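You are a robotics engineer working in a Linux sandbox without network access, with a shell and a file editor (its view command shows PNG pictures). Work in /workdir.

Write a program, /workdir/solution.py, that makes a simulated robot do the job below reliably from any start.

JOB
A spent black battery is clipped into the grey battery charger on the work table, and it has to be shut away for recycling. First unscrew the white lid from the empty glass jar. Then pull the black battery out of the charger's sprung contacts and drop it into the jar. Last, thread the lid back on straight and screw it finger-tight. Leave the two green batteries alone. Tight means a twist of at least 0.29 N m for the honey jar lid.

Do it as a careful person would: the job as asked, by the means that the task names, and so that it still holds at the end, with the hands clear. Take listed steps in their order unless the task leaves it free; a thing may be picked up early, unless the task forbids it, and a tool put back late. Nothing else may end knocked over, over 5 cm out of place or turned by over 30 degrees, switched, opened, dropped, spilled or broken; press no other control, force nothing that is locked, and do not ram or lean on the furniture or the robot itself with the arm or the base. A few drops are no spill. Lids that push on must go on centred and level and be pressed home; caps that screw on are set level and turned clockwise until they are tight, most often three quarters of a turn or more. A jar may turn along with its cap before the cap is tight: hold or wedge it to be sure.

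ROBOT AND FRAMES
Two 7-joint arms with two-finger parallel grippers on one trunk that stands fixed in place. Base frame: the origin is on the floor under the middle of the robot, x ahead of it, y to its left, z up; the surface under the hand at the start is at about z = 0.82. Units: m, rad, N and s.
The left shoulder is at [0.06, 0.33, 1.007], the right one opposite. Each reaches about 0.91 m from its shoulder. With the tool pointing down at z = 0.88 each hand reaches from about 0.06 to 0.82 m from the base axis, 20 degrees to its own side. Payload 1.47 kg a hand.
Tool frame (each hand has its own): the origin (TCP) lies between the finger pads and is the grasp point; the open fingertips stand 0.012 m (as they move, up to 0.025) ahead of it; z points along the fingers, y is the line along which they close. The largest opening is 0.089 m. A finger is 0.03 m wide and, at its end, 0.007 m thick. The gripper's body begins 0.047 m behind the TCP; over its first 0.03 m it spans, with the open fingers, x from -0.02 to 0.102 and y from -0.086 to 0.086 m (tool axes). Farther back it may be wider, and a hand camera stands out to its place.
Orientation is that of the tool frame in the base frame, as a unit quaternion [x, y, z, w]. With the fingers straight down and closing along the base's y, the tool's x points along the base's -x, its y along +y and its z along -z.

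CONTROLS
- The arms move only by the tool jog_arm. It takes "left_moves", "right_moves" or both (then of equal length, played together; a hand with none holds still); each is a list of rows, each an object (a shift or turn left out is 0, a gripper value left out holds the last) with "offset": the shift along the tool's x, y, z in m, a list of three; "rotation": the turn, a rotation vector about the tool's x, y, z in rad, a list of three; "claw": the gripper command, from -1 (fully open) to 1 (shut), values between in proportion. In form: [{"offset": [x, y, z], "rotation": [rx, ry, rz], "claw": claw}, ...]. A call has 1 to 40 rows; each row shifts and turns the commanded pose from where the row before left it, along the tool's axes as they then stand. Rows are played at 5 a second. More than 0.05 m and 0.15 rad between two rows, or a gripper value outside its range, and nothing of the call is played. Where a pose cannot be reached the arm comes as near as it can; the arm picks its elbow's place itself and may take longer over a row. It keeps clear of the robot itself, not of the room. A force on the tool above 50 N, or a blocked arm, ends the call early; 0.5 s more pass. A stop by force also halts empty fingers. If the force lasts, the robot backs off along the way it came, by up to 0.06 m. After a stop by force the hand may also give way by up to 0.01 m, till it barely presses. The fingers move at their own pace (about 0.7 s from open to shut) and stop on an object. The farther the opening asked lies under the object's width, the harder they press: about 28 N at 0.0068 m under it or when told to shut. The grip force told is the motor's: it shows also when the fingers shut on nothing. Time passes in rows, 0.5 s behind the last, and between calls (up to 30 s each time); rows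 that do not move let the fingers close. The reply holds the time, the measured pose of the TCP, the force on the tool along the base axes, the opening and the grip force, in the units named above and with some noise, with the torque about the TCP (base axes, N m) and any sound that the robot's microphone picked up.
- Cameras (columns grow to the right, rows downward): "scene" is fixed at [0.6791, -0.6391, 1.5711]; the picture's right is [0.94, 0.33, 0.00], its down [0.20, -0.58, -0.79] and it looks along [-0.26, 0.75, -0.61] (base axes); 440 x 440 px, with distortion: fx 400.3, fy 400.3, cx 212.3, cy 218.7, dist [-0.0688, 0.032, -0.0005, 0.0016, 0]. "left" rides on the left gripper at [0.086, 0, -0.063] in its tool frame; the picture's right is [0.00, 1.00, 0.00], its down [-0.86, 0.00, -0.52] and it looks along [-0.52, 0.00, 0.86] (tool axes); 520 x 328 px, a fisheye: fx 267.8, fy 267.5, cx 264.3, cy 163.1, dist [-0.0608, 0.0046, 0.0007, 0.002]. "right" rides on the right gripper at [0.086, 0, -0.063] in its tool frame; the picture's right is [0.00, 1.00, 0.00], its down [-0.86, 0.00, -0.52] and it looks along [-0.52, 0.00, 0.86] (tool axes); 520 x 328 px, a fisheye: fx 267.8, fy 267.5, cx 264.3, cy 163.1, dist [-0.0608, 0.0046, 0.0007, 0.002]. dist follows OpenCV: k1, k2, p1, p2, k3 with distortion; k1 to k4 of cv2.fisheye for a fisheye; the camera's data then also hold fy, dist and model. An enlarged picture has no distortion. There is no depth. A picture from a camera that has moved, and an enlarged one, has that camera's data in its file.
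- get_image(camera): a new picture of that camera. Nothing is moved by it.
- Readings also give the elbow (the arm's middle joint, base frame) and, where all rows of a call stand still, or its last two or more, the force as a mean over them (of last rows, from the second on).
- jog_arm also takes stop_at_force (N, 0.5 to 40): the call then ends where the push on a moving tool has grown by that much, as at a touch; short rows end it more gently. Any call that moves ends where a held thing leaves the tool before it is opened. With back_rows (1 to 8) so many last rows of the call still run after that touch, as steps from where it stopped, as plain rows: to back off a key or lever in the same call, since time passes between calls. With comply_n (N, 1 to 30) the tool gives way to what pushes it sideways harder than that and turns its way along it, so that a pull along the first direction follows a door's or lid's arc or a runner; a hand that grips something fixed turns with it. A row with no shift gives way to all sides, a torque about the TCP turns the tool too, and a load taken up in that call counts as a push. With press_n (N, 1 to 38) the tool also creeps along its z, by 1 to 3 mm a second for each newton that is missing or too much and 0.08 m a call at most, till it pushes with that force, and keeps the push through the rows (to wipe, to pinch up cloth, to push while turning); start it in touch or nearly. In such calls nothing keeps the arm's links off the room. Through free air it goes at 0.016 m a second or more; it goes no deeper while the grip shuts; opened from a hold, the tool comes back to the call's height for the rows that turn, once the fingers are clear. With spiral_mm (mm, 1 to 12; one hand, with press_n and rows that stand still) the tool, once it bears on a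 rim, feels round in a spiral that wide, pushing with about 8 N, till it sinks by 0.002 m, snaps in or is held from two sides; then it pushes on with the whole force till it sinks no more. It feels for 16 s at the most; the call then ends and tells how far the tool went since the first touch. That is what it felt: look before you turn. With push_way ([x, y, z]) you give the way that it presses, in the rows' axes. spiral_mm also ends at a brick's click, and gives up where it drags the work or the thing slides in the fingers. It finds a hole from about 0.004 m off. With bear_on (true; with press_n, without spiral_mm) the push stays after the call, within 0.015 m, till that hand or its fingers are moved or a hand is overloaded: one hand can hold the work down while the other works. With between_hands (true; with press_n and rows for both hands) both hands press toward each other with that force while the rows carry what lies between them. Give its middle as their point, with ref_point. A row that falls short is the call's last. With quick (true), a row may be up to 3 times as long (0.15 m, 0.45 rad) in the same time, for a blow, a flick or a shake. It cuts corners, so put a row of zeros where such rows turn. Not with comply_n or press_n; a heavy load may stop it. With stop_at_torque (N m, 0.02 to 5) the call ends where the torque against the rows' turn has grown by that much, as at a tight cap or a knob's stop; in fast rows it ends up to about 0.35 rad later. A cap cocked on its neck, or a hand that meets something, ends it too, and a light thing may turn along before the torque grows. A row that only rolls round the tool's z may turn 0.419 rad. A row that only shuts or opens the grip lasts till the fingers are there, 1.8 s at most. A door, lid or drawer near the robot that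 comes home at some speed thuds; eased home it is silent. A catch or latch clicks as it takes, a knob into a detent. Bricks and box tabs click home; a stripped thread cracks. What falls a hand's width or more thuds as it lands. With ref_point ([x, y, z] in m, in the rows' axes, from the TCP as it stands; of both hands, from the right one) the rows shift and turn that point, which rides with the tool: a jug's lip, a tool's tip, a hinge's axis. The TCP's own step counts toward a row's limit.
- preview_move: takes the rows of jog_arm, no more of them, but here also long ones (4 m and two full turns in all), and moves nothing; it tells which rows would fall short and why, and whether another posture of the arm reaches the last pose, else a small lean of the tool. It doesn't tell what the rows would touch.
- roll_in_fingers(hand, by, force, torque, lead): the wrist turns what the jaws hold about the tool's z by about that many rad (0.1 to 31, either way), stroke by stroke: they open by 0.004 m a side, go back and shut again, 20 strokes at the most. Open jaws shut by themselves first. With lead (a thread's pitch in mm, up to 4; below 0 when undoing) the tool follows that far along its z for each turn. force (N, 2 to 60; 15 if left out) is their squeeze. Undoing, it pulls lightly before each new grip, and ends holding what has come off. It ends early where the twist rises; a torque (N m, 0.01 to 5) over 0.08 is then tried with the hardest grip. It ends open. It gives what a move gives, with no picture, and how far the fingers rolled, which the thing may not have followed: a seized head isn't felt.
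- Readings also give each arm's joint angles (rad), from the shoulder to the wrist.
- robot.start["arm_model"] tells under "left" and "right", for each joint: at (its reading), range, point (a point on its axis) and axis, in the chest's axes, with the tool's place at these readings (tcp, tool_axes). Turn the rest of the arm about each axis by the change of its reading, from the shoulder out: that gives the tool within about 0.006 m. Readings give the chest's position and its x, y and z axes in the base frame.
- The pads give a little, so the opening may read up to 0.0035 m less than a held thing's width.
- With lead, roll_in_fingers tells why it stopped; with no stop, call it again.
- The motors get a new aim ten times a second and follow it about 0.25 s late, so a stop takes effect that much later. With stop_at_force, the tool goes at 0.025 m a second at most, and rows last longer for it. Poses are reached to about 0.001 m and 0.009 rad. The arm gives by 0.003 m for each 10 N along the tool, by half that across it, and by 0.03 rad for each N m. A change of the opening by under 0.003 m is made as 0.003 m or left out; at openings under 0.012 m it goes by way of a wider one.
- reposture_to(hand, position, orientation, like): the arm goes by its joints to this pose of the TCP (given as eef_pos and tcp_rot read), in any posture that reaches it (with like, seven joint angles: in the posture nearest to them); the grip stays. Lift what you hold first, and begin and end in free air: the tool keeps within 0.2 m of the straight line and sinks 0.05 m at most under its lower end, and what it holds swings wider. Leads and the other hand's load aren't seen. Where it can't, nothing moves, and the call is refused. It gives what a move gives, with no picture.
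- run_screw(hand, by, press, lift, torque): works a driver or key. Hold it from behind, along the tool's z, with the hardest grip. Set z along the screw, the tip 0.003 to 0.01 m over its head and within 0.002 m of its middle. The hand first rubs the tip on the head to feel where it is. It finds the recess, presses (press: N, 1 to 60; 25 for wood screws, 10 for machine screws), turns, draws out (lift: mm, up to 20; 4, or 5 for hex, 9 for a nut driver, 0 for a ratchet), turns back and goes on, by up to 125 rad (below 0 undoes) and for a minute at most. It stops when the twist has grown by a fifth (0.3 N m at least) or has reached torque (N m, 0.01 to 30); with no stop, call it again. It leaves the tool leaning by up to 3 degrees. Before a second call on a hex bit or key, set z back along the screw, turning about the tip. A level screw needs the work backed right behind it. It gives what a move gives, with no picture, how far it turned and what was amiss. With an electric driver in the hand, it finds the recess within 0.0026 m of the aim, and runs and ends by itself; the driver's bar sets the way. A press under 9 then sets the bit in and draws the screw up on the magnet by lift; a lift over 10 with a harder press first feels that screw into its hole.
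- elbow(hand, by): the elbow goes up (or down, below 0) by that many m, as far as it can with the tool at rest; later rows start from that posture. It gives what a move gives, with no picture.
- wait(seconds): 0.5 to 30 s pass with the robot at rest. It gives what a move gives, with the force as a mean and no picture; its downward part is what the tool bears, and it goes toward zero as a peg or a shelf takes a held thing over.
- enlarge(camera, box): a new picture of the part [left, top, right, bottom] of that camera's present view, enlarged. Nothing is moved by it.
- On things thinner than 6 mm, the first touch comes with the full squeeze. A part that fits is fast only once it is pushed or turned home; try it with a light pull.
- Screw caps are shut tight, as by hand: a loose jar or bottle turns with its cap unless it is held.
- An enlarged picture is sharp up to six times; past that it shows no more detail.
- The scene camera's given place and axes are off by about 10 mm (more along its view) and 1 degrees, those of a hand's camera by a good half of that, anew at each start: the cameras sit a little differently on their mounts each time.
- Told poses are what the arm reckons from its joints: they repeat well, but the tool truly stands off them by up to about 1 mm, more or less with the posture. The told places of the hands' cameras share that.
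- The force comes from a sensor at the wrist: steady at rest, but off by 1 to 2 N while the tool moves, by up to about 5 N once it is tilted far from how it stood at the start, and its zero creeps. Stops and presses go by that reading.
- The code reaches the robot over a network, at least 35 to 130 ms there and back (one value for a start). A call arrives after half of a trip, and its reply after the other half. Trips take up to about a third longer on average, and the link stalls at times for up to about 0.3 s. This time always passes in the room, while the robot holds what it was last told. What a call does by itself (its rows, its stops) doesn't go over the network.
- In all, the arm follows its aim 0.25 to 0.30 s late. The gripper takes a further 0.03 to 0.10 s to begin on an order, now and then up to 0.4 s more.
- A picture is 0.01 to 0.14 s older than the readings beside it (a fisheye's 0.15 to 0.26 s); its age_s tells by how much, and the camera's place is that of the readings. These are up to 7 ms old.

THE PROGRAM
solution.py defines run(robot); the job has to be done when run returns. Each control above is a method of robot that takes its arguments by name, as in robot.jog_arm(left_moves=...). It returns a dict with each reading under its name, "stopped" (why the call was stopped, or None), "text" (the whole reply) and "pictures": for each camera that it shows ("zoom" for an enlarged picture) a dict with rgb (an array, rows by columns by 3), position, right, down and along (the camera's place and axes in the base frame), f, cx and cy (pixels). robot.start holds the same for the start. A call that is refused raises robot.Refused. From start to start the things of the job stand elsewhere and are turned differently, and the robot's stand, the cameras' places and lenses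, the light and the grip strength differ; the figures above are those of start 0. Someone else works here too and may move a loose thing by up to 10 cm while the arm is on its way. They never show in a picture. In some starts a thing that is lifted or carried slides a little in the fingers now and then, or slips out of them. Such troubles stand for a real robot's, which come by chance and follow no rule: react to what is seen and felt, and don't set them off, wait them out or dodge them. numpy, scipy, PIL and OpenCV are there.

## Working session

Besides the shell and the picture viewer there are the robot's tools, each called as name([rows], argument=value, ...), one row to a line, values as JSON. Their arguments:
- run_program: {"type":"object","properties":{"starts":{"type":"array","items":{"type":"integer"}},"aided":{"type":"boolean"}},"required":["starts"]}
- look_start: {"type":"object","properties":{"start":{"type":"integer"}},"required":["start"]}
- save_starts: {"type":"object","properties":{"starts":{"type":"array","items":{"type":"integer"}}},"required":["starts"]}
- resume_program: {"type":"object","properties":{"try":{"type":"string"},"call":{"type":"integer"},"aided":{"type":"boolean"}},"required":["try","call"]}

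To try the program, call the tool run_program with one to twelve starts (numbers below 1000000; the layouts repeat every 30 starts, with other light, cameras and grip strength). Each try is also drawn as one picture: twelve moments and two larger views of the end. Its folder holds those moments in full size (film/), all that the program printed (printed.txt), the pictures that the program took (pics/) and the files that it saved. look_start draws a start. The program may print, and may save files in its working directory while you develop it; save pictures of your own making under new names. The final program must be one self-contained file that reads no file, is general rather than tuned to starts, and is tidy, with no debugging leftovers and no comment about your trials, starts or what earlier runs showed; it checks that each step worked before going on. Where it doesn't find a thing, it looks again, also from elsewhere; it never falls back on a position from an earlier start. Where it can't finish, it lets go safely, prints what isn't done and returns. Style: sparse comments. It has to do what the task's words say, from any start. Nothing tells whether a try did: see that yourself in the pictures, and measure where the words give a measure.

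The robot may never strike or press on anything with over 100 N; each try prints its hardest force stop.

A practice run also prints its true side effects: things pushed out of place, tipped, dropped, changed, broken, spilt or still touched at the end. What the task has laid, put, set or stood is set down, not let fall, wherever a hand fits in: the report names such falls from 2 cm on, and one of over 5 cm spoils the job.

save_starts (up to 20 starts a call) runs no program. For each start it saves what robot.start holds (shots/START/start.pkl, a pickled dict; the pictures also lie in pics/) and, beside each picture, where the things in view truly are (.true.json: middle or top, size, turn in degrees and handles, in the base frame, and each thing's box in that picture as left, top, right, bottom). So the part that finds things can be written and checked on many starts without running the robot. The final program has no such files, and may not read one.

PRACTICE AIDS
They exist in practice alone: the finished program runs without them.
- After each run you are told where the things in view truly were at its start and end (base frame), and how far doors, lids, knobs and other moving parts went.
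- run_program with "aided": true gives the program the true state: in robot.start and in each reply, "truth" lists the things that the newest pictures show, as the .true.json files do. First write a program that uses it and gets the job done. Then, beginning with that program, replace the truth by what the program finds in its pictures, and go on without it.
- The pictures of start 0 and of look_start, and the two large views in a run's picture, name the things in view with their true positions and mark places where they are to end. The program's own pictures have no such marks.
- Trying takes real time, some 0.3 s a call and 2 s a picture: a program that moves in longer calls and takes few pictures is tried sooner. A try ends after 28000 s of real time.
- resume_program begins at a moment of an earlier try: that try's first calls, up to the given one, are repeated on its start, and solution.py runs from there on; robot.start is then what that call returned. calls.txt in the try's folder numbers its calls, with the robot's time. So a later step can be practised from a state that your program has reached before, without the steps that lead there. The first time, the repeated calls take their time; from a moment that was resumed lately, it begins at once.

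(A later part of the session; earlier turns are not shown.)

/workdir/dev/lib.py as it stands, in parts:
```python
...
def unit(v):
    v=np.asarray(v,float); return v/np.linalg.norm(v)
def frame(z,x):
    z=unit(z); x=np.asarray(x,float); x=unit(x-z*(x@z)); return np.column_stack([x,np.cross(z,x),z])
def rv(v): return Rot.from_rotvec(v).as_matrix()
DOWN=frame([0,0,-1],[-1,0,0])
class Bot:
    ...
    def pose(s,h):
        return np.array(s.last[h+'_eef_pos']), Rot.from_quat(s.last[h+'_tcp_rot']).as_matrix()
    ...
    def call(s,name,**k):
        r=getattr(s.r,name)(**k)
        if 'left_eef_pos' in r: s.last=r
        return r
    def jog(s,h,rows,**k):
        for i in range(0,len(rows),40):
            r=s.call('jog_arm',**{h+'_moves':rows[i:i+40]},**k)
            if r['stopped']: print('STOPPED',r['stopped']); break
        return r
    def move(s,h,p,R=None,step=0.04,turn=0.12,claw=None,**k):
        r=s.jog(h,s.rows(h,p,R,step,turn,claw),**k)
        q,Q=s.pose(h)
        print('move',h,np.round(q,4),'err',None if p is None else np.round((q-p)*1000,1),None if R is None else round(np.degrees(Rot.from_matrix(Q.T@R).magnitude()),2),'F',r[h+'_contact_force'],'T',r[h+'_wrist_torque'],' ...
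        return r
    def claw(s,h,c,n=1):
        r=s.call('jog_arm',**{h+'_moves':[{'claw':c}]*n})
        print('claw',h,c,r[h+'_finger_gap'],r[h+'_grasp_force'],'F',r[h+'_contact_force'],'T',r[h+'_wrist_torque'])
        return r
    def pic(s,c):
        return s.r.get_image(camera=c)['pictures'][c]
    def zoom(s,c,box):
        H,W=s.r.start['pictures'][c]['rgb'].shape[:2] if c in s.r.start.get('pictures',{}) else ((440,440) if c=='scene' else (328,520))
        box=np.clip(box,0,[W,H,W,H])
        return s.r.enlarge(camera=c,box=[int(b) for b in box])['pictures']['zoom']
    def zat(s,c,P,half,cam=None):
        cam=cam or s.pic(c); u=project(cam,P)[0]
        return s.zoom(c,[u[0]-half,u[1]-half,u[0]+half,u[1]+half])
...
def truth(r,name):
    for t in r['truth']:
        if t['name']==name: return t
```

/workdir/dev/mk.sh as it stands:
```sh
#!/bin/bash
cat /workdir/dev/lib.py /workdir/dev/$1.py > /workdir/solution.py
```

View /workdir/dev/v.png

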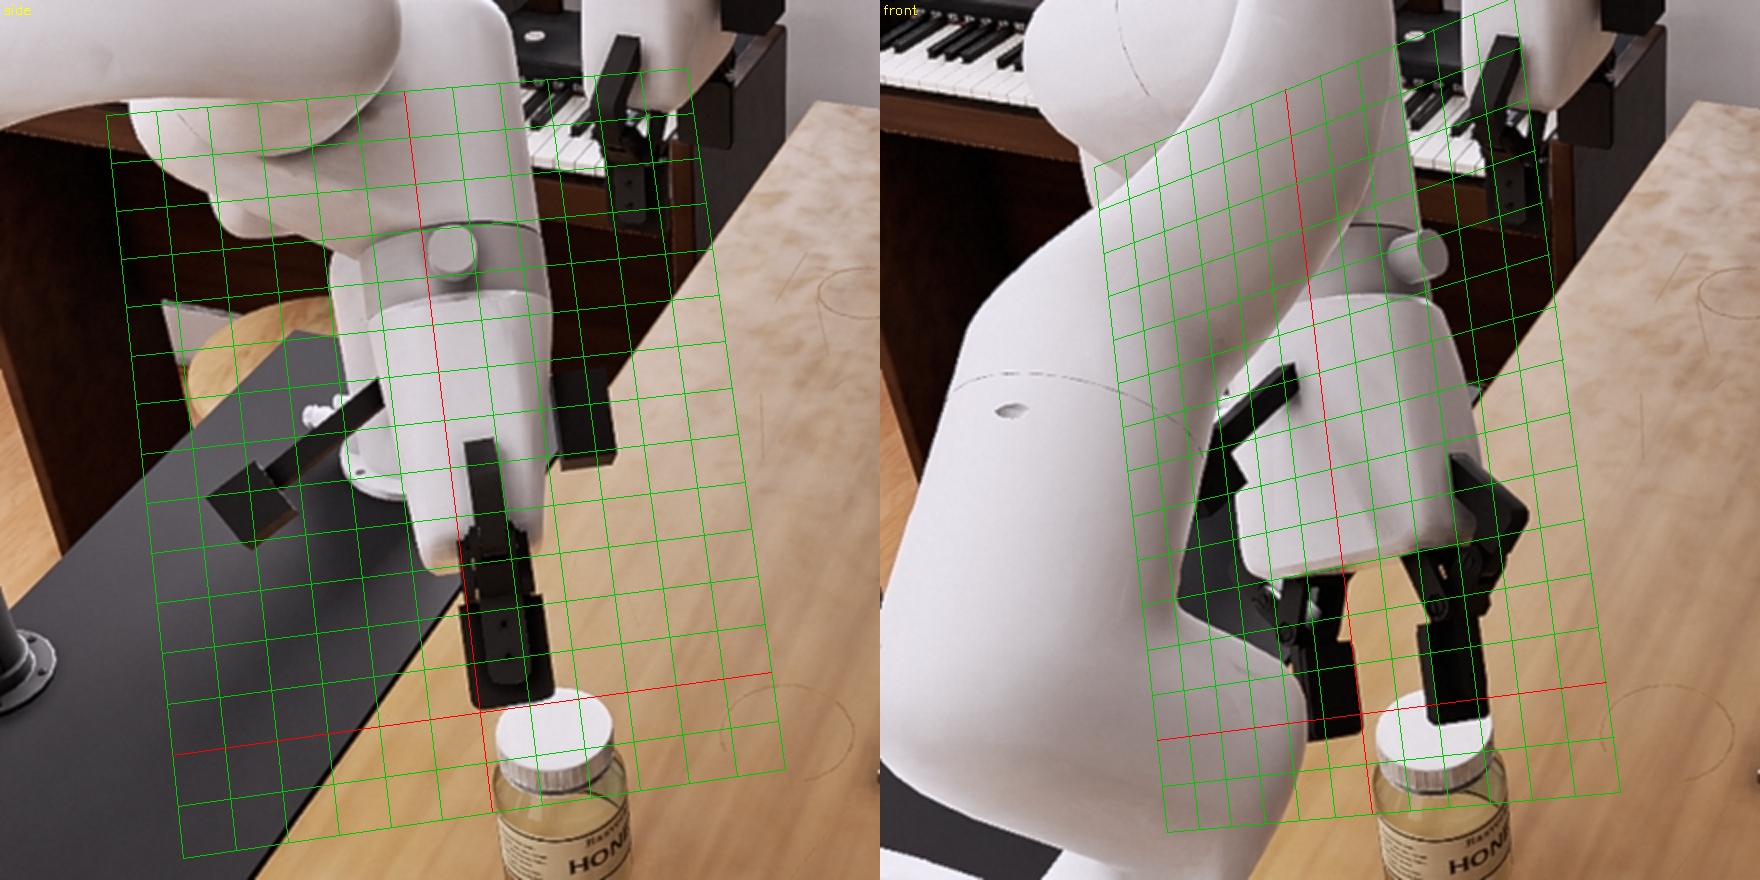

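View /workdir/dev/v2.png

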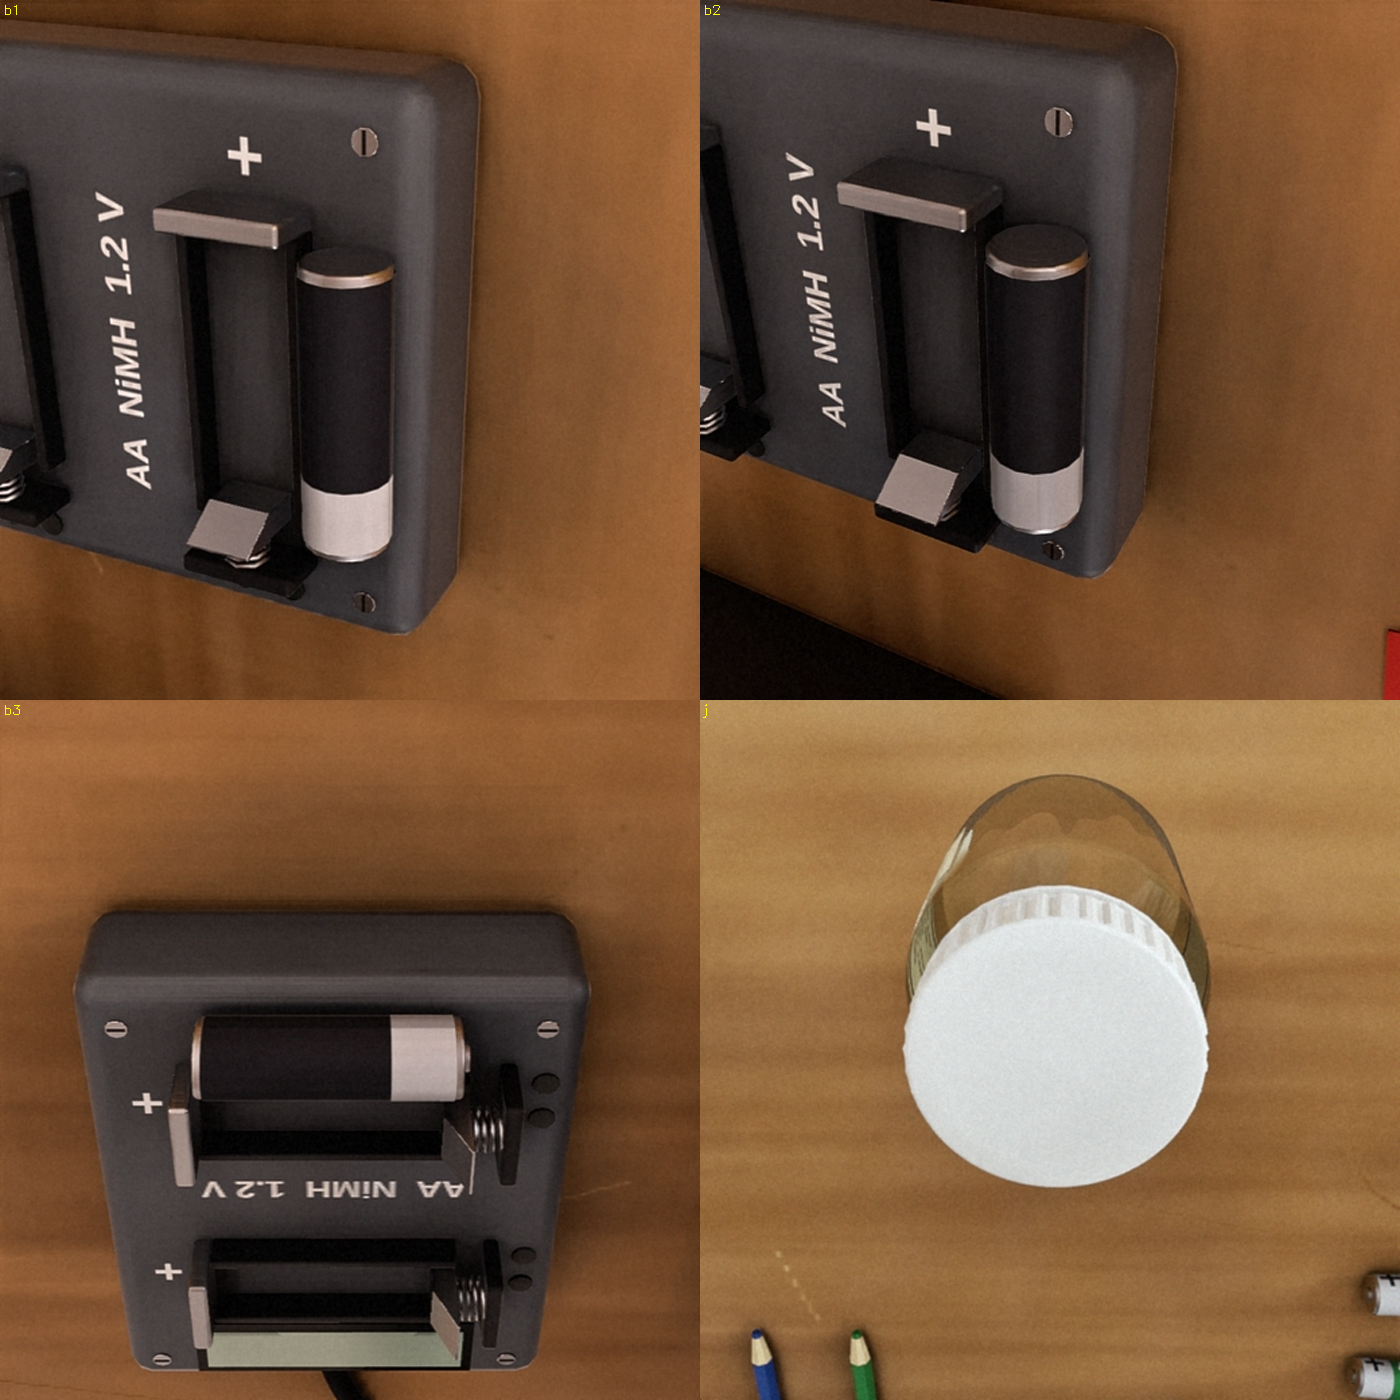

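```bash
cd /workdir; cat >> dev/lib.py <<'E'
class Arm:
    def __init__(s,model,chest=(0,0,1.007)):
        s.at=np.array(model['at']); s.lo,s.hi=np.array(model['range']).T
        s.pt=np.array(model['point'])+chest; s.ax=np.array([unit(a) for a in model['axis']])
        s.p=np.array(model['tcp'])+chest; s.R=Rot.from_matrix(np.array(model['tool_axes']).T).as_matrix()
    def fk(s,q):
        R=np.eye(3); t=np.zeros(3); P=[]; A=[]
        Ms=Rot.from_rotvec(s.ax*(np.asarray(q)-s.at)[:,None]).as_matrix()
        for M,p,a in zip(Ms,s.pt,s.ax):
            P.append(R@p+t); A.append(R@a)
            t=R@(p-M@p)+t; R=R@M
        return R@s.p+t,R@s.R,np.array(P),np.array(A)
    def ik(s,p,R,q,iters=60,pull=None):
        q=np.array(q,float)
        for i in range(iters):
            p0,R0,P,A=s.fk(q)
            e=np.r_[p-p0,0.3*Rot.from_matrix(R@R0.T).as_rotvec()]
            if np.linalg.norm(e)<1e-4 and pull is None: break
            J=np.vstack([np.cross(A,p0-P).T,0.3*A.T])
            Ji=J.T@np.linalg.inv(J@J.T+1e-4*np.eye(6))
            dq=Ji@e
            if pull is not None and i<iters-10: dq+=(np.eye(7)-Ji@J)@(pull-q)*0.2
            q=np.clip(q+dq*min(1,0.3/(abs(dq).max()+1e-9)),s.lo+0.05,s.hi-0.05)
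        return q,np.linalg.norm(e)
def aim(head,pitch):
    # tool pointing along heading, pitched down, camera on the upper side
    d=np.array([np.cos(head),np.sin(head),0])
    return frame(d*np.cos(pitch)+np.array([0,0,-np.sin(pitch)]),d*np.sin(pitch)+np.array([0,0,np.cos(pitch)]))
E
cat > dev/k1.py <<'E'
import sys; sys.path.insert(0,'dev')
from lib import *
np.set_printoptions(precision=2,suppress=True,linewidth=150)
d=pickle.load(open('shots/0/start.pkl','rb'))
L=Arm(d['arm_model']['left'])
def follow(A,q,p1,R1,n=15):
    p0,R0,_,_=A.fk(q); w=Rot.from_matrix(R0.T@R1).as_rotvec(); worst=0
    for i in range(1,n+1):
        q,e=A.ik(p0+(p1-p0)*i/n,R0@rv(w*i/n),q); worst=max(worst,e)
    return q,worst
for bat in [(0.715,0.13),(0.715,0.03),(0.765,0.13),(0.765,0.03),(0.815,0.13),(0.815,0.03)]:
    for t in range(0,40,2):
        R=rv([0,-np.radians(t),0])@aim(-np.pi/2,np.pi/2)
        q,e=follow(L,L.at,np.r_[bat,0.853]-0.022*R[:,2],R,6)
        if e<3e-4: print(bat,t,q); break
for jar in [(0.378,-0.088),(0.32,-0.257),(0.359,-0.291),(0.241,-0.074),(0.284,0.123),(0.442,0.135),(0.534,-0.101),(0.247,-0.181),(0.25,0.22),(0.3,-0.39)]:
  for h in [-60,-75,-90,-105]:
    R=aim(np.radians(h),np.radians(10))
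    q,e=follow(L,L.at,np.array([0.36,0.15,1.1]),aim(-np.pi/2,np.pi/2),6)
    q,e1=follow(L,q,np.r_[jar,1.05]-0.08*R[:,2],R,8)
    q,e2=follow(L,q,np.r_[jar,0.88],R,5)
    _,_,P,_=L.fk(q)
    print(jar,h,round(max(e,e1,e2),4),q,'elbow',P[3],'wrist',P[5])
E
python3 dev/k1.py
```

```text
(0.715, 0.13) 0 [ 0.54  0.93 -0.48  0.99  0.39  1.3  -1.44]
(0.715, 0.03) 2 [ 0.56  1.14 -0.41  0.58  0.36  1.43 -1.23]
(0.765, 0.13) 4 [ 0.39  1.21 -0.46  0.46  0.41  1.44 -1.38]
(0.765, 0.03) 12 [ 0.54  1.2  -0.43  0.52  0.34  1.26 -1.22]
(0.815, 0.13) 16 [ 0.45  1.15 -0.49  0.68  0.41  1.11 -1.41]
(0.815, 0.03) 24 [ 0.58  1.21 -0.48  0.62  0.31  0.98 -1.22]
(0.378, -0.088) -60 0.0001 [ 2.92 -1.26 -2.06  2.6  -0.23 -1.27 -1.08] elbow [0.35 0.35 1.07] wrist [0.2  0.09 0.89]
(0.378, -0.088) -75 0.0001 [ 1.78  0.41 -1.06  2.58  2.54  1.29 -2.65] elbow [0.08 0.18 1.27] wrist [0.28 0.13 0.99]
(0.378, -0.088) -90 0.0001 [ 1.5   0.47 -0.94  2.46  2.18  1.48 -2.61] elbow [0.11 0.17 1.25] wrist [0.34 0.14 0.99]
(0.378, -0.088) -105 0.0001 [ 1.09  0.49 -0.64  2.27  1.83  1.55 -2.61] elbow [0.17 0.19 1.25] wrist [0.4  0.15 0.99]
(0.32, -0.257) -60 0.0001 [ 1.81  0.98 -0.71  2.17  0.19 -1.13  0.54] elbow [0.03 0.06 1.14] wrist [ 0.23 -0.02  0.86]
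(0.32, -0.257) -75 0.0001 [ 1.37  0.45 -0.28  2.17  2.87  0.9  -2.88] elbow [0.11 0.16 1.25] wrist [ 0.24 -0.04  1.  ]
(0.32, -0.257) -90 0.0001 [ 1.35  0.5  -0.38  2.14  2.47  1.05 -2.67] elbow [0.12 0.16 1.24] wrist [ 0.29 -0.03  0.99]
(0.32, -0.257) -105 0.0001 [ 1.16  0.57 -0.3   2.02  2.1   1.2  -2.55] elbow [0.15 0.15 1.23] wrist [ 0.34 -0.02  0.99]
(0.359, -0.291) -60 0.255 [ 3.   -1.93 -1.57  2.09 -0.07 -1.28 -1.82] elbow [0.34 0.32 0.9 ] wrist [ 0.29 -0.03  0.94]
(0.359, -0.291) -75 0.0001 [ 1.35  0.57 -0.31  1.98  2.81  0.85 -2.79] elbow [0.12 0.14 1.23] wrist [ 0.27 -0.07  0.99]
(0.359, -0.291) -90 0.0001 [ 1.21  0.61 -0.27  1.93  2.4   0.99 -2.61] elbow [0.15 0.14 1.22] wrist [ 0.32 -0.06  0.99]
(0.359, -0.291) -105 0.0001 [ 1.05  0.68 -0.2   1.8   2.04  1.14 -2.48] elbow [0.18 0.14 1.2 ] wrist [ 0.37 -0.05  0.98]
(0.241, -0.074) -60 0.0266 [ 1.83  0.8  -0.54  2.8   0.28 -1.61  0.48] elbow [0.03 0.09 1.18] wrist [0.14 0.16 0.86]
(0.241, -0.074) -75 0.0207 [ 2.82 -1.55 -2.01  2.89 -0.28 -1.26 -1.49] elbow [0.35 0.38 0.99] wrist [0.1  0.14 0.92]
(0.241, -0.074) -90 0.0001 [ 2.18  0.11 -1.34  2.82  2.35  1.25 -2.85] elbow [0.08 0.26 1.3 ] wrist [0.22 0.16 0.99]
(0.241, -0.074) -105 0.0001 [ 1.79  0.29 -1.11  2.68  2.    1.49 -2.74] elbow [0.08 0.22 1.28] wrist [0.27 0.16 0.99]
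(0.284, 0.123) -60 0.3675 [ 3.   -1.34  1.69  3.11  1.08  2.63  2.43] elbow [0.34 0.42 1.07] wrist [-0.    0.46  0.98]
(0.284, 0.123) -75 0.0781 [ 0.23 -0.26 -0.32  3.11  1.68  1.28 -2.88] elbow [0.04 0.35 1.3 ] wrist [0.21 0.34 1.  ]
(0.284, 0.123) -90 0.0001 [ 1.27 -1.04 -1.65  3.02  0.62  0.55 -2.36] elbow [0.03 0.59 1.15] wrist [0.23 0.36 0.98]
(0.284, 0.123) -105 0.0001 [ 1.56 -0.69 -1.72  2.79  0.78  0.97 -2.52] elbow [0.11 0.52 1.23] wrist [0.3  0.36 0.98]
(0.442, 0.135) -60 0.0001 [ 1.57 -1.67 -1.74  2.87  0.53 -0.35 -2.27] elbow [0.11 0.62 0.97] wrist [0.27 0.31 0.97]
(0.442, 0.135) -75 0.0001 [ 1.65 -1.12 -1.7   2.65  1.05  0.34 -2.57] elbow [0.13 0.59 1.13] wrist [0.34 0.35 0.99]
(0.442, 0.135) -90 0.0001 [ 1.93 -0.68 -1.99  2.44  1.04  0.93 -2.55] elbow [0.18 0.5  1.22] wrist [0.4  0.37 0.98]
(0.442, 0.135) -105 0.0001 [ 0.74  0.69 -0.93  2.16  1.45  2.03 -2.76] elbow [0.24 0.22 1.21] wrist [0.47 0.37 0.99]
(0.534, -0.101) -60 0.0001 [ 1.37  0.6  -0.78  2.19  2.69  1.09 -2.55] elbow [0.14 0.14 1.23] wrist [0.38 0.08 0.98]
(0.534, -0.101) -75 0.0001 [ 1.07  0.6  -0.61  2.1   2.31  1.25 -2.52] elbow [0.18 0.17 1.22] wrist [0.43 0.11 0.98]
(0.534, -0.101) -90 0.0001 [ 0.84  0.67 -0.47  1.92  1.99  1.39 -2.47] elbow [0.22 0.18 1.21] wrist [0.49 0.13 0.98]
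(0.534, -0.101) -105 0.0001 [ 0.67  0.79 -0.38  1.67  1.73  1.55 -2.4 ] elbow [0.26 0.2  1.18] wrist [0.54 0.14 0.98]
(0.247, -0.181) -60 0.0001 [ 1.48  0.72 -0.12  2.47  0.33 -1.42  0.09] elbow [0.09 0.1  1.19] wrist [0.12 0.04 0.85]
(0.247, -0.181) -75 0.0365 [ 3.   -1.97 -1.71  2.56 -0.04 -1.21 -1.93] elbow [0.33 0.31 0.89] wrist [0.13 0.03 0.95]
(0.247, -0.181) -90 0.0001 [ 1.64  0.29 -0.6   2.51  2.55  1.14 -2.79] elbow [0.08 0.2  1.28] wrist [0.22 0.05 0.99]
(0.247, -0.181) -105 0.0001 [ 1.46  0.36 -0.56  2.41  2.17  1.3  -2.68] elbow [0.1  0.19 1.26] wrist [0.27 0.05 0.99]
(0.25, 0.22) -60 0.0691 [-1.34 -1.61 -3.    3.11 -1.53  2.39 -1.53] elbow [-0.01  0.05  0.94] wrist [0.05 0.38 0.87]
(0.25, 0.22) -75 0.0319 [ 0.22 -1.28 -2.02  3.11 -0.5   1.05 -1.8 ] elbow [-0.21  0.44  1.07] wrist [0.11 0.45 0.93]
(0.25, 0.22) -90 0.0001 [ 0.7  -1.08 -1.77  2.99 -0.01  1.02 -2.07] elbow [-0.11  0.54  1.14] wrist [0.18 0.46 0.96]
(0.25, 0.22) -105 0.0001 [ 1.07 -0.89 -1.75  2.81  0.2   1.17 -2.26] elbow [-0.01  0.56  1.18] wrist [0.25 0.46 0.97]
(0.3, -0.39) -60 0.0001 [ 1.11  1.1   0.41  1.55  0.37 -1.   -0.54] elbow [0.17 0.07 1.1 ] wrist [ 0.14 -0.19  0.86]
(0.3, -0.39) -75 0.0044 [ 1.4   0.74 -0.2   1.64  3.    0.64 -2.92] elbow [0.11 0.1  1.19] wrist [ 0.22 -0.17  1.  ]
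(0.3, -0.39) -90 0.0001 [ 1.25  0.75 -0.1   1.63  2.53  0.75 -2.67] elbow [0.14 0.1  1.18] wrist [ 0.27 -0.16  0.99]
(0.3, -0.39) -105 0.0001 [ 1.12  0.82 -0.04  1.54  2.11  0.9  -2.46] elbow [0.17 0.11 1.17] wrist [ 0.31 -0.15  0.98]
```

```bash
cd /workdir; cat > dev/e3.py <<'E'
def run(robot):
    b=Bot(robot)
    jar=np.array(truth(robot.start,'honey jar')['centre'][:2]+[0.0])
    sc=robot.start['pictures']['scene']
    Z=np.array([0,0,1.0])
    head=np.radians(-100); RS=aim(head,np.radians(12)); RD=aim(head,np.pi/2)
    d=np.array([np.cos(head),np.sin(head),0])
    b.move('left',jar-0.22*d+Z*1.12,aim(-np.pi/2,np.pi/2))
    b.move('right',jar+Z*1.08,RD)
    b.move('left',jar-0.12*d+Z*0.97,RS)
    b.move('left',jar-0.07*d+Z*0.89,RS)
    b.move('left',jar-0.008*d+Z*0.882,RS,step=0.02)
    b.claw('left',1)
    b.zat('scene',jar+Z*0.92,70,sc)
    b.move('right',jar+Z*0.98,RD)
    b.move('right',jar+Z*0.939,RD,step=0.02,claw=-0.7)
    b.zat('scene',jar+Z*0.92,70,sc)
    for a in (0.4,0.6,0.8,1.0,1.3,-0.4,-0.6,-0.8,-1.0,-1.3):
        r=robot.preview_move(right_moves=[{'rotation':[0,0,a]}]); print(a,r['text'][:400])
    b.claw('right',1)
    b.pic('left'); b.pic('right')
    for i in range(6):
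        r=b.call('jog_arm',right_moves=[{'rotation':[0,0,-0.05]}])
        print(r['stopped'],[r[k] for k in ('right_eef_pos','right_contact_force','right_wrist_torque','left_contact_force','left_wrist_torque')],truth(r,'honey jar lid'))
    b.pic('scene')
    r=b.call('roll_in_fingers',hand='right',by=-3.0,force=25,lead=-3)
    print(r['text'])
    b.zat('scene',jar+Z*0.92,70,sc)
E
dev/mk.sh e3
```

```text
(no output)
```

run_program(starts=[0], aided=true)

```text
start 0: the program ran to its end; ended at 71 s after 32 calls; force stops 0; side effects: preserve is still touched; picture: runs/005_start0/film.png
truly, at the start (base frame, m): honey jar middle [0.378, -0.088, 0.874], turned 74.0 degrees; alkaline battery middle [0.765, 0.08, 0.853], turned 90.0 degrees; honey jar lid middle [0.378, -0.088, 0.924], turned 74.0 degrees; rechargeable battery middle [0.529, 0.05, 0.827], turned -91.0 degrees; expired library card middle [0.55, 0.16, 0.82], turned -100.0 degrees; rechargeable battery middle [0.574, 0.05, 0.827], turned -98.0 degrees; test bay sprung contact middle [0.635, -0.036, 0.851], slid to -0.0 (shut 0.0, open 0.005); expired pool card middle [0.66, 0.16, 0.82], turned -82.0 degrees
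truly, at the end (base frame, m): honey jar middle [0.38, -0.09, 0.877], turned 76.0 degrees; alkaline battery middle [0.765, 0.08, 0.853], turned 90.0 degrees; honey jar lid middle [0.38, -0.09, 0.929], turned -102.0 degrees; rechargeable battery middle [0.529, 0.05, 0.827], turned -91.0 degrees; rechargeable battery middle [0.574, 0.05, 0.827], turned -98.0 degrees; test bay sprung contact middle [0.635, -0.036, 0.851], slid to -0.0 (shut 0.0, open 0.005); coloured pencil middle [0.633, -0.17, 0.824], turned 179.0 degrees; coloured pencil middle [0.633, -0.21, 0.824], turned 179.0 degrees; battery tester middle [0.67, -0.06, 0.838], turned -90.0 degrees; battery tester test button middle [0.675, -0.06, 0.847], slid to -0.0 (shut 0.0, open 0.003); expired library card middle [0.55, 0.16, 0.82], turned -100.0 degrees; coloured pencil middle [0.633, -0.25, 0.824], turned 178.0 degrees; mobile phone middle [0.63, -0.35, 0.824], turned -100.0 degrees; expired pool card middle [0.66, 0.16, 0.82], turned -82.0 degrees; front charging bay sprung contact middle [0.785, 0.105, 0.853], slid to -0.0 (shut 0.0, open 0.005)
truly, parts that move: test bay sprung contact slides from 0 (shut) to 5 (open) mm: -0 at the start, -0 to -0 on the way, -0 at the end; battery tester test button slides from 0 (shut) to 3 (open) mm: -0 at the start, -0 to -0 on the way, -0 at the end; card shredder power switch slides from 0 (shut) to 12 (open) mm: 0 at the start, 0 to 0 on the way, 0 at the end; front charging bay sprung contact slides from 0 (shut) to 5 (open) mm: -0 at the start, -0 to -0 on the way, -0 at the end
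, 'size': [0.06, 0.059, 0.015], 'yaw': 76.0, 'tilt': 0, 'foot_top_z': [0.916, 0.932]}
None [[0.3793, -0.0878, 0.94], [3.2, 1.2, 2.0], [-0.14, 0.04, -0.52], [-2.6, -1.3, 0.9], [0.15, -0.13, 0.49]] {'name': 'honey jar lid', 'centre': [0.379, -0.088, 0.924], 'size': [0.06, 0.059, 0.015], 'yaw': 79.0, 'tilt': 0, 'foot_top_z': [0.916, 0.932]}
None [[0.3791, -0.0879, 0.9401], [2.9, 2.3, 1.9], [-0.11, 0.05, -0.5], [-2.9, -1.0, 1.0], [0.14, -0.13, 0.47]] {'name': 'honey jar lid', 'centre': [0.379, -0.089, 0.924], 'size': [0.06, 0.059, 0.015], 'yaw': 82.0, 'tilt': 0, 'foot_top_z': [0.916, 0.932]}
None [[0.3789, -0.0879, 0.9403], [2.6, 1.9, 2.1], [-0.1, 0.0, -0.39], [-2.0, -0.5, -0.1], [0.06, -0.2, 0.36]] {'name': 'honey jar lid', 'centre': [0.379, -0.089, 0.924], 'size': [0.06, 0.059, 0.015], 'yaw': 85.0, 'tilt': 0, 'foot_top_z': [0.917, 0.932]}
stopped in row 1 (right hand): the arm was blocked (forearm on something outside); the commanded pose is now the measured one [[0.3787, -0.0877, 0.9409], [0.3, -1.1, 0.1], [-0.02, -0.05, -0.02], [-0.5, 1.0, -0.2], [-0.02, -0.02, 0.0]] {'name': 'honey jar lid', 'centre': [0.379, -0.089, 0.925], 'size': [0.06, 0.059, 0.015], 'yaw': 86.0, 'tilt': 0, 'foot_top_z': [0.917, 0.932]}
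stopped in row 1 (right hand): the arm was blocked; the commanded pose is now the measured one [[0.3787, -0.0882, 0.9421], [-0.5, 0.0, -1.2], [-0.04, -0.1, -0.02], [-0.1, 0.4, -0.7], [0.0, 0.01, 0.04]] {'name': 'honey jar lid', 'centre': [0.379, -0.089, 0.926], 'size': [0.06, 0.059, 0.015], 'yaw': 87.0, 'tilt': 1, 'foot_top_z': [0.918, 0.934]}
time: 71.3
left_eef_pos: [0.3796, -0.0821, 0.8852]
left_tcp_rot: [-0.501, 0.596, -0.412, -0.474]
left_contact_force: [0.2, 0.1, -1.8]
left_mean force: [0.01, 0.11, -1.88]
left_wrist_torque: [-0.02, 0.01, -0.01]
left_finger_gap: 0.069
left_grasp_force: 28.1
left_joint angles: [1.051, 0.36, -0.557, 2.354, 1.876, 1.374, -2.635]
left_elbow: [0.156, 0.2179, 1.2658]
right_eef_pos: [0.3794, -0.0903, 0.948]
right_tcp_rot: [-0.324, 0.946, 0.007, 0.013]
right_contact_force: [-0.2, 0.3, 0.0]
right_mean force: [-0.29, 0.33, 0.17]
right_wrist_torque: [-0.06, -0.04, -0.01]
right_finger_gap: 0.0733
right_grasp_force: 0.0
right_joint angles: [2.342, -1.349, -1.127, 2.239, -1.134, 1.742, -2.271]
right_elbow: [0.29, -0.4981, 1.093]
chest position: [-0.0002, -0.0, 1.007]
chest axes: [[1.0, 0.0, 0.0], [0.0, 1.0, 0.0], [0.0, 0.0, 1.0]]
hardest press of base, trunk or arm so far: 40 N
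stops so far: 2
fingers rolled: -3.002
strokes: 4
```

```bash
cd /workdir; cut -c1-420 runs/005_start0/printed.txt | head -60; ls runs/005_start0/pics; cat runs/005_start0/calls.txt
```

```text
move left [0.416  0.1287 1.1202] err [-0.2  0.   0.2] 0.16 F [-0.2, 0.0, -0.1] T [0.0, -0.03, 0.0] q [0.709, -0.22, -0.168, 1.829, -0.035, 1.532, -1.023]
move right [ 0.377  -0.0879  1.0795] err [-1.   0.1 -0.5] 0.19 F [-0.3, 0.3, -0.3] T [-0.04, -0.04, 0.0] q [2.454, -1.141, -0.946, 1.902, -0.916, 1.948, -3.056]
move left [0.399  0.0303 0.9706] err [0.2 0.1 0.6] 0.14 F [-0.2, 0.0, 0.0] T [0.0, 0.0, 0.03] q [0.929, 0.049, -0.74, 2.429, 1.471, 1.424, -2.456]
move left [ 0.3909 -0.0189  0.8887] err [ 0.7  0.2 -1.3] 0.21 F [-0.3, 0.0, 0.2] T [0.04, -0.01, 0.05] q [0.974, 0.342, -0.661, 2.395, 1.714, 1.494, -2.637]
move left [ 0.3794 -0.0808  0.8826] err [ 0.  -0.7  0.6] 0.32 F [-0.1, -0.2, -0.1] T [-0.01, 0.01, 0.01] q [1.044, 0.377, -0.56, 2.342, 1.857, 1.396, -2.627]
claw left 1 0.069 27.5 F [-0.2, 0.4, -0.1] T [-0.04, -0.02, 0.02]
move right [ 0.3783 -0.0881  0.9802] err [ 0.3 -0.1  0.2] 0.19 F [-0.3, 0.3, 0.2] T [-0.05, -0.05, 0.0] q [2.382, -1.283, -1.084, 2.147, -1.051, 1.796, -3.021]
move right [ 0.3781 -0.0876  0.9393] err [0.1 0.4 0.3] 0.46 F [-0.3, 0.1, 0.1] T [-0.01, -0.05, 0.01] q [2.351, -1.323, -1.162, 2.229, -1.117, 1.721, -3.014]
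0.4 every row is in reach
0.6 every row is in reach
0.8 every row is in reach
1.0 every row is in reach
1.3 every row is in reach
-0.4 right hand would fall short: row 1 (row 1: joint 2, 7 at its end (1 is at the shoulder); short by 0.001 m and 0.175 rad; another posture of the arm reaches the last pose)
-0.6 right hand would fall short: row 1 (row 1: joint 2, 7 at its end (1 is at the shoulder); short by 0.0 m and 0.367 rad; another posture of the arm reaches the last pose)
-0.8 right hand would fall short: row 1 (row 1: joint 2, 7 at its end (1 is at the shoulder); short by 0.001 m and 0.576 rad; another posture of the arm reaches the last pose)
-1.0 right hand would fall short: row 1 (row 1: joint 2, 7 at its end (1 is at the shoulder); short by 0.0 m and 0.785 rad; another posture of the arm reaches the last pose)
-1.3 right hand would fall short: row 1 (row 1: joint 2, 7 at its end (1 is at the shoulder); short by 0.002 m and 1.065 rad; another posture of the arm reaches the last pose)
claw right 1 0.0589 27.3 F [0.8, -0.6, 2.7] T [0.01, 0.0, -0.01]
None [[0.3794, -0.0878, 0.9399], [2.5, -0.5, 2.3], [0.02, -0.08, -0.54], [-2.8, -0.1, 0.0], [-0.12, -0.04, 0.51]] {'name': 'honey jar lid', 'centre': [0.379, -0.088, 0.924], 'size': [0.06, 0.059, 0.015], 'yaw': 76.0, 'tilt': 0, 'foot_top_z': [0.916, 0.932]}
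None [[0.3793, -0.0878, 0.94], [3.2, 1.2, 2.0], [-0.14, 0.04, -0.52], [-2.6, -1.3, 0.9], [0.15, -0.13, 0.49]] {'name': 'honey jar lid', 'centre': [0.379, -0.088, 0.924], 'size': [0.06, 0.059, 0.015], 'yaw': 79.0, 'tilt': 0, 'foot_top_z': [0.916, 0.932]}
None [[0.3791, -0.0879, 0.9401], [2.9, 2.3, 1.9], [-0.11, 0.05, -0.5], [-2.9, -1.0, 1.0], [0.14, -0.13, 0.47]] {'name': 'honey jar lid', 'centre': [0.379, -0.089, 0.924], 'size': [0.06, 0.059, 0.015], 'yaw': 82.0, 'tilt': 0, 'foot_top_z': [0.916, 0.932]}
None [[0.3789, -0.0879, 0.9403], [2.6, 1.9, 2.1], [-0.1, 0.0, -0.39], [-2.0, -0.5, -0.1], [0.06, -0.2, 0.36]] {'name': 'honey jar lid', 'centre': [0.379, -0.089, 0.924], 'size': [0.06, 0.059, 0.015], 'yaw': 85.0, 'tilt': 0, 'foot_top_z': [0.917, 0.932]}
stopped in row 1 (right hand): the arm was blocked (forearm on something outside); the commanded pose is now the measured one [[0.3787, -0.0877, 0.9409], [0.3, -1.1, 0.1], [-0.02, -0.05, -0.02], [-0.5, 1.0, -0.2], [-0.02, -0.02, 0.0]] {'name': 'honey jar lid', 'centre': [0.379, -0.089, 0.925], 'size': [0.06, 0.059, 0.015], 'yaw': 86.0, 'tilt': 0, 'foot_top_z': [0.917, 0.932]}
stopped in row 1 (right hand): the arm was blocked; the commanded pose is now the measured one [[0.3787, -0.0882, 0.9421], [-0.5, 0.0, -1.2], [-0.04, -0.1, -0.02], [-0.1, 0.4, -0.7], [0.0, 0.01, 0.04]] {'name': 'honey jar lid', 'centre': [0.379, -0.089, 0.926], 'size': [0.06, 0.059, 0.015], 'yaw': 87.0, 'tilt': 1, 'foot_top_z': [0.918, 0.934]}
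time: 71.3
left_eef_pos: [0.3796, -0.0821, 0.8852]
left_tcp_rot: [-0.501, 0.596, -0.412, -0.474]
left_contact_force: [0.2, 0.1, -1.8]
left_mean force: [0.01, 0.11, -1.88]
left_wrist_torque: [-0.02, 0.01, -0.01]
left_finger_gap: 0.069
left_grasp_force: 28.1
left_joint angles: [1.051, 0.36, -0.557, 2.354, 1.876, 1.374, -2.635]
left_elbow: [0.156, 0.2179, 1.2658]
right_eef_pos: [0.3794, -0.0903, 0.948]
right_tcp_rot: [-0.324, 0.946, 0.007, 0.013]
right_contact_force: [-0.2, 0.3, 0.0]
right_mean force: [-0.29, 0.33, 0.17]
right_wrist_torque: [-0.06, -0.04, -0.01]
right_finger_gap: 0.0733
right_grasp_force: 0.0
right_joint angles: [2.342, -1.349, -1.127, 2.239, -1.134, 1.742, -2.271]
right_elbow: [0.29, -0.4981, 1.093]
chest position: [-0.0002, -0.0, 1.007]
chest axes: [[1.0, 0.0, 0.0], [0.0, 1.0, 0.0], [0.0, 0.0, 1.0]]
hardest press of base, trunk or arm so far: 40 N
stops so far: 2
fingers rolled: -3.002
strokes: 4
000_left.json
000_left.png
000_right.json
000_right.png
000_scene.json
000_scene.png
009_zoom.json
009_zoom.png
012_zoom.json
012_zoom.png
025_left.json
025_left.png
026_right.json
026_right.png
034_scene.json
034_scene.png
037_zoom.json
037_zoom.png
1 3.4 s jog_arm
2 6.4 s jog_arm
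3 9.5 s jog_arm
4 10.7 s jog_arm
5 12.1 s jog_arm
6 13.9 s jog_arm
7 13.9 s enlarge
8 15.2 s jog_arm
9 16.4 s jog_arm
10 16.4 s enlarge
11 16.5 s preview_move
12 16.5 s preview_move
13 16.6 s preview_move
14 16.6 s preview_move
15 16.7 s preview_move
16 16.7 s preview_move
17 16.8 s preview_move
18 16.8 s preview_move
19 16.9 s preview_move
20 16.9 s preview_move
21 18.5 s jog_arm
22 18.6 s get_image
23 18.6 s get_image
24 19.4 s jog_arm
25 20.3 s jog_arm
26 21.1 s jog_arm
27 21.9 s jog_arm
28 23.8 s jog_arm
29 24.8 s jog_arm
30 24.9 s get_image
31 71.3 s roll_in_fingers
32 71.3 s enlarge
```

View /workdir/runs/005_start0/film.png

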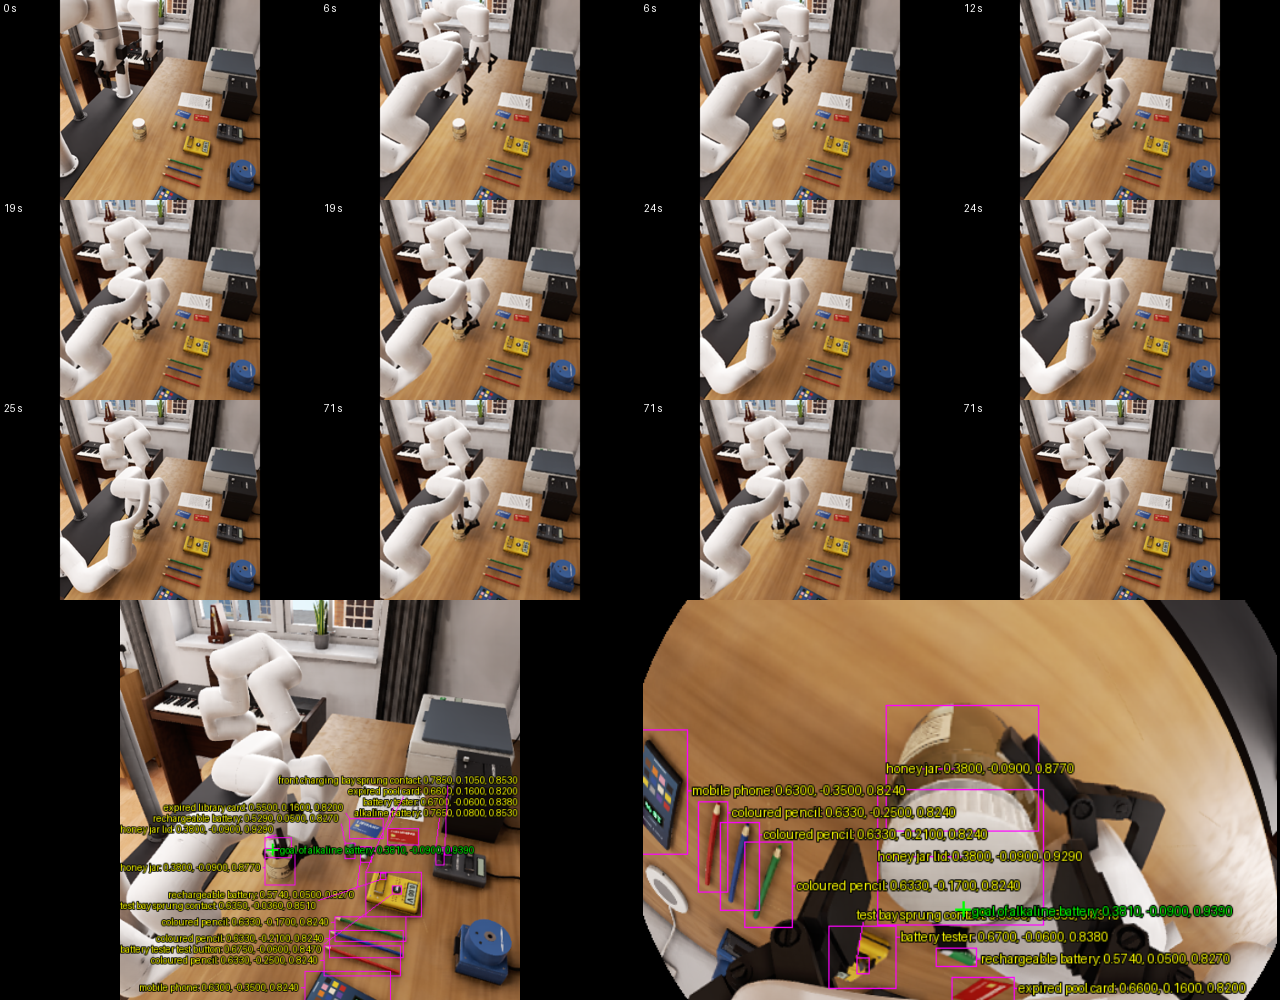

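```bash
cd /workdir; cat > dev/e4.py <<'E'
def brief(r,h):
    return (r['stopped'],r[h+'_eef_pos'],r[h+'_contact_force'],r[h+'_wrist_torque'],r[h+'_finger_gap'])
def run(robot):
    b=Bot(robot); out={}
    jar=np.array(truth(robot.start,'honey jar')['centre'][:2]+[0.0])
    sc=robot.start['pictures']['scene']
    Z=np.array([0,0,1.0])
    head=np.radians(-100); RS=aim(head,np.radians(12)); RD=aim(head,np.pi/2)
    d=np.array([np.cos(head),np.sin(head),0])
    b.move('left',[0.36,0.3,1.1],aim(-np.pi/2,np.pi/2))
    b.move('right',[0.36,-0.3,1.1],DOWN)
    b.jog('right',[{'rotation':[0,0,np.radians(270)/12]}]*12)
    b.move('left',[0.34,0.3,0.93],aim(-np.pi/2,np.pi/2))
    b.move('right',[0.34,-0.4,0.93],aim(-np.pi/2,np.pi/2))
    for c in (-1,-0.35,0.3):
        r=b.call('jog_arm',left_moves=[{'claw':c}],right_moves=[{'claw':c}])
        r=b.call('wait',seconds=0.5)
        for h in ('left','right'):
            out[h,c]=(b.zoom(h,[70,110,450,328]),b.pose(h),r[h+'_finger_gap'],b.pic(h))
    b.call('jog_arm',left_moves=[{'claw':-1}],right_moves=[{'claw':-1}])
    b.move('right',[0.34,-0.4,1.05])
    b.move('left',[0.34,0.3,1.05])
    b.move('right',jar+Z*1.05,RD)
    b.move('left',jar-0.12*d+Z*0.95,RS)
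    b.move('left',jar-0.07*d+Z*0.89,RS)
    b.move('left',jar-0.008*d+Z*0.882,RS,step=0.02)
    b.claw('left',1)
    for k in range(3): b.move('right',jar+Z*0.98,RD)
    out['lid']=(b.zat('right',jar+Z*0.925,110),b.pose('right'))
    S=0.55
    b.move('right',jar+Z*0.939,RD@rv([0,0,S]),step=0.02,claw=-0.6)
    b.move('right',jar+Z*0.939,RD@rv([0,0,S]),step=0.02,claw=-0.6)
    pitch=0.003
    for k in range(12):
        b.claw('right',1)
        r=b.jog('right',[{'rotation':[0,0,-2*S/8],'offset':[0,0,-pitch*2*S/8/2/np.pi]}]*8)
        print(k,brief(r,'right'),truth(r,'honey jar lid'),r['right_joint angles'])
        r=b.jog('right',[{'offset':[0,0,-0.002]},{},{}])
        print('  pull',brief(r,'right'),r['right_mean force'],r['left_contact_force'],truth(r,'honey jar lid')['centre'],truth(r,'honey jar')['centre'])
        if r['right_mean force'][2]>-1.0: break
        r=b.jog('right',[{'offset':[0,0,0.002]}])
        b.claw('right',-0.6)
        b.jog('right',[{'rotation':[0,0,2*S/4]}]*4)
    r=b.jog('right',[{'offset':[0,0,-0.005]}]*4)
    print('  lift',brief(r,'right'),truth(r,'honey jar lid'),truth(r,'honey jar'))
    out['held']=(b.zoom('right',[130,60,400,328]),b.pose('right'))
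    out['heldL']=(b.pic('left'),b.pose('left'))
    b.zat('scene',jar+Z*0.92,50,sc)
    spot=jar+[-0.03,-0.14,0]
    b.move('right',spot+Z*0.965,RD)
    b.move('right',spot+Z*0.855,RD)
    r=b.jog('right',[{'offset':[0,0,0.002]}]*10,stop_at_force=3)
    print('down',brief(r,'right'),r['text'][:200])
    b.claw('right',-0.8)
    b.move('right',spot+Z*0.92,RD)
    out['table']=(b.zat('right',spot+Z*0.83,90),b.pose('right'))
    b.move('right',spot+Z*1.0,RD)
    b.move('right',jar+Z*1.0,RD)
    out['open']=(b.zat('right',jar+Z*0.91,90),b.pose('right'))
    b.move('right',jar+d*-0.06+Z*1.08,RD)
    out['open2']=(b.zat('right',jar+Z*0.91,70),b.pose('right'))
    out['openL']=(b.pic('left'),b.pose('left'))
    pickle.dump(out,open('e4.pkl','wb'))
E
dev/mk.sh e4
```

```text
(no output)
```

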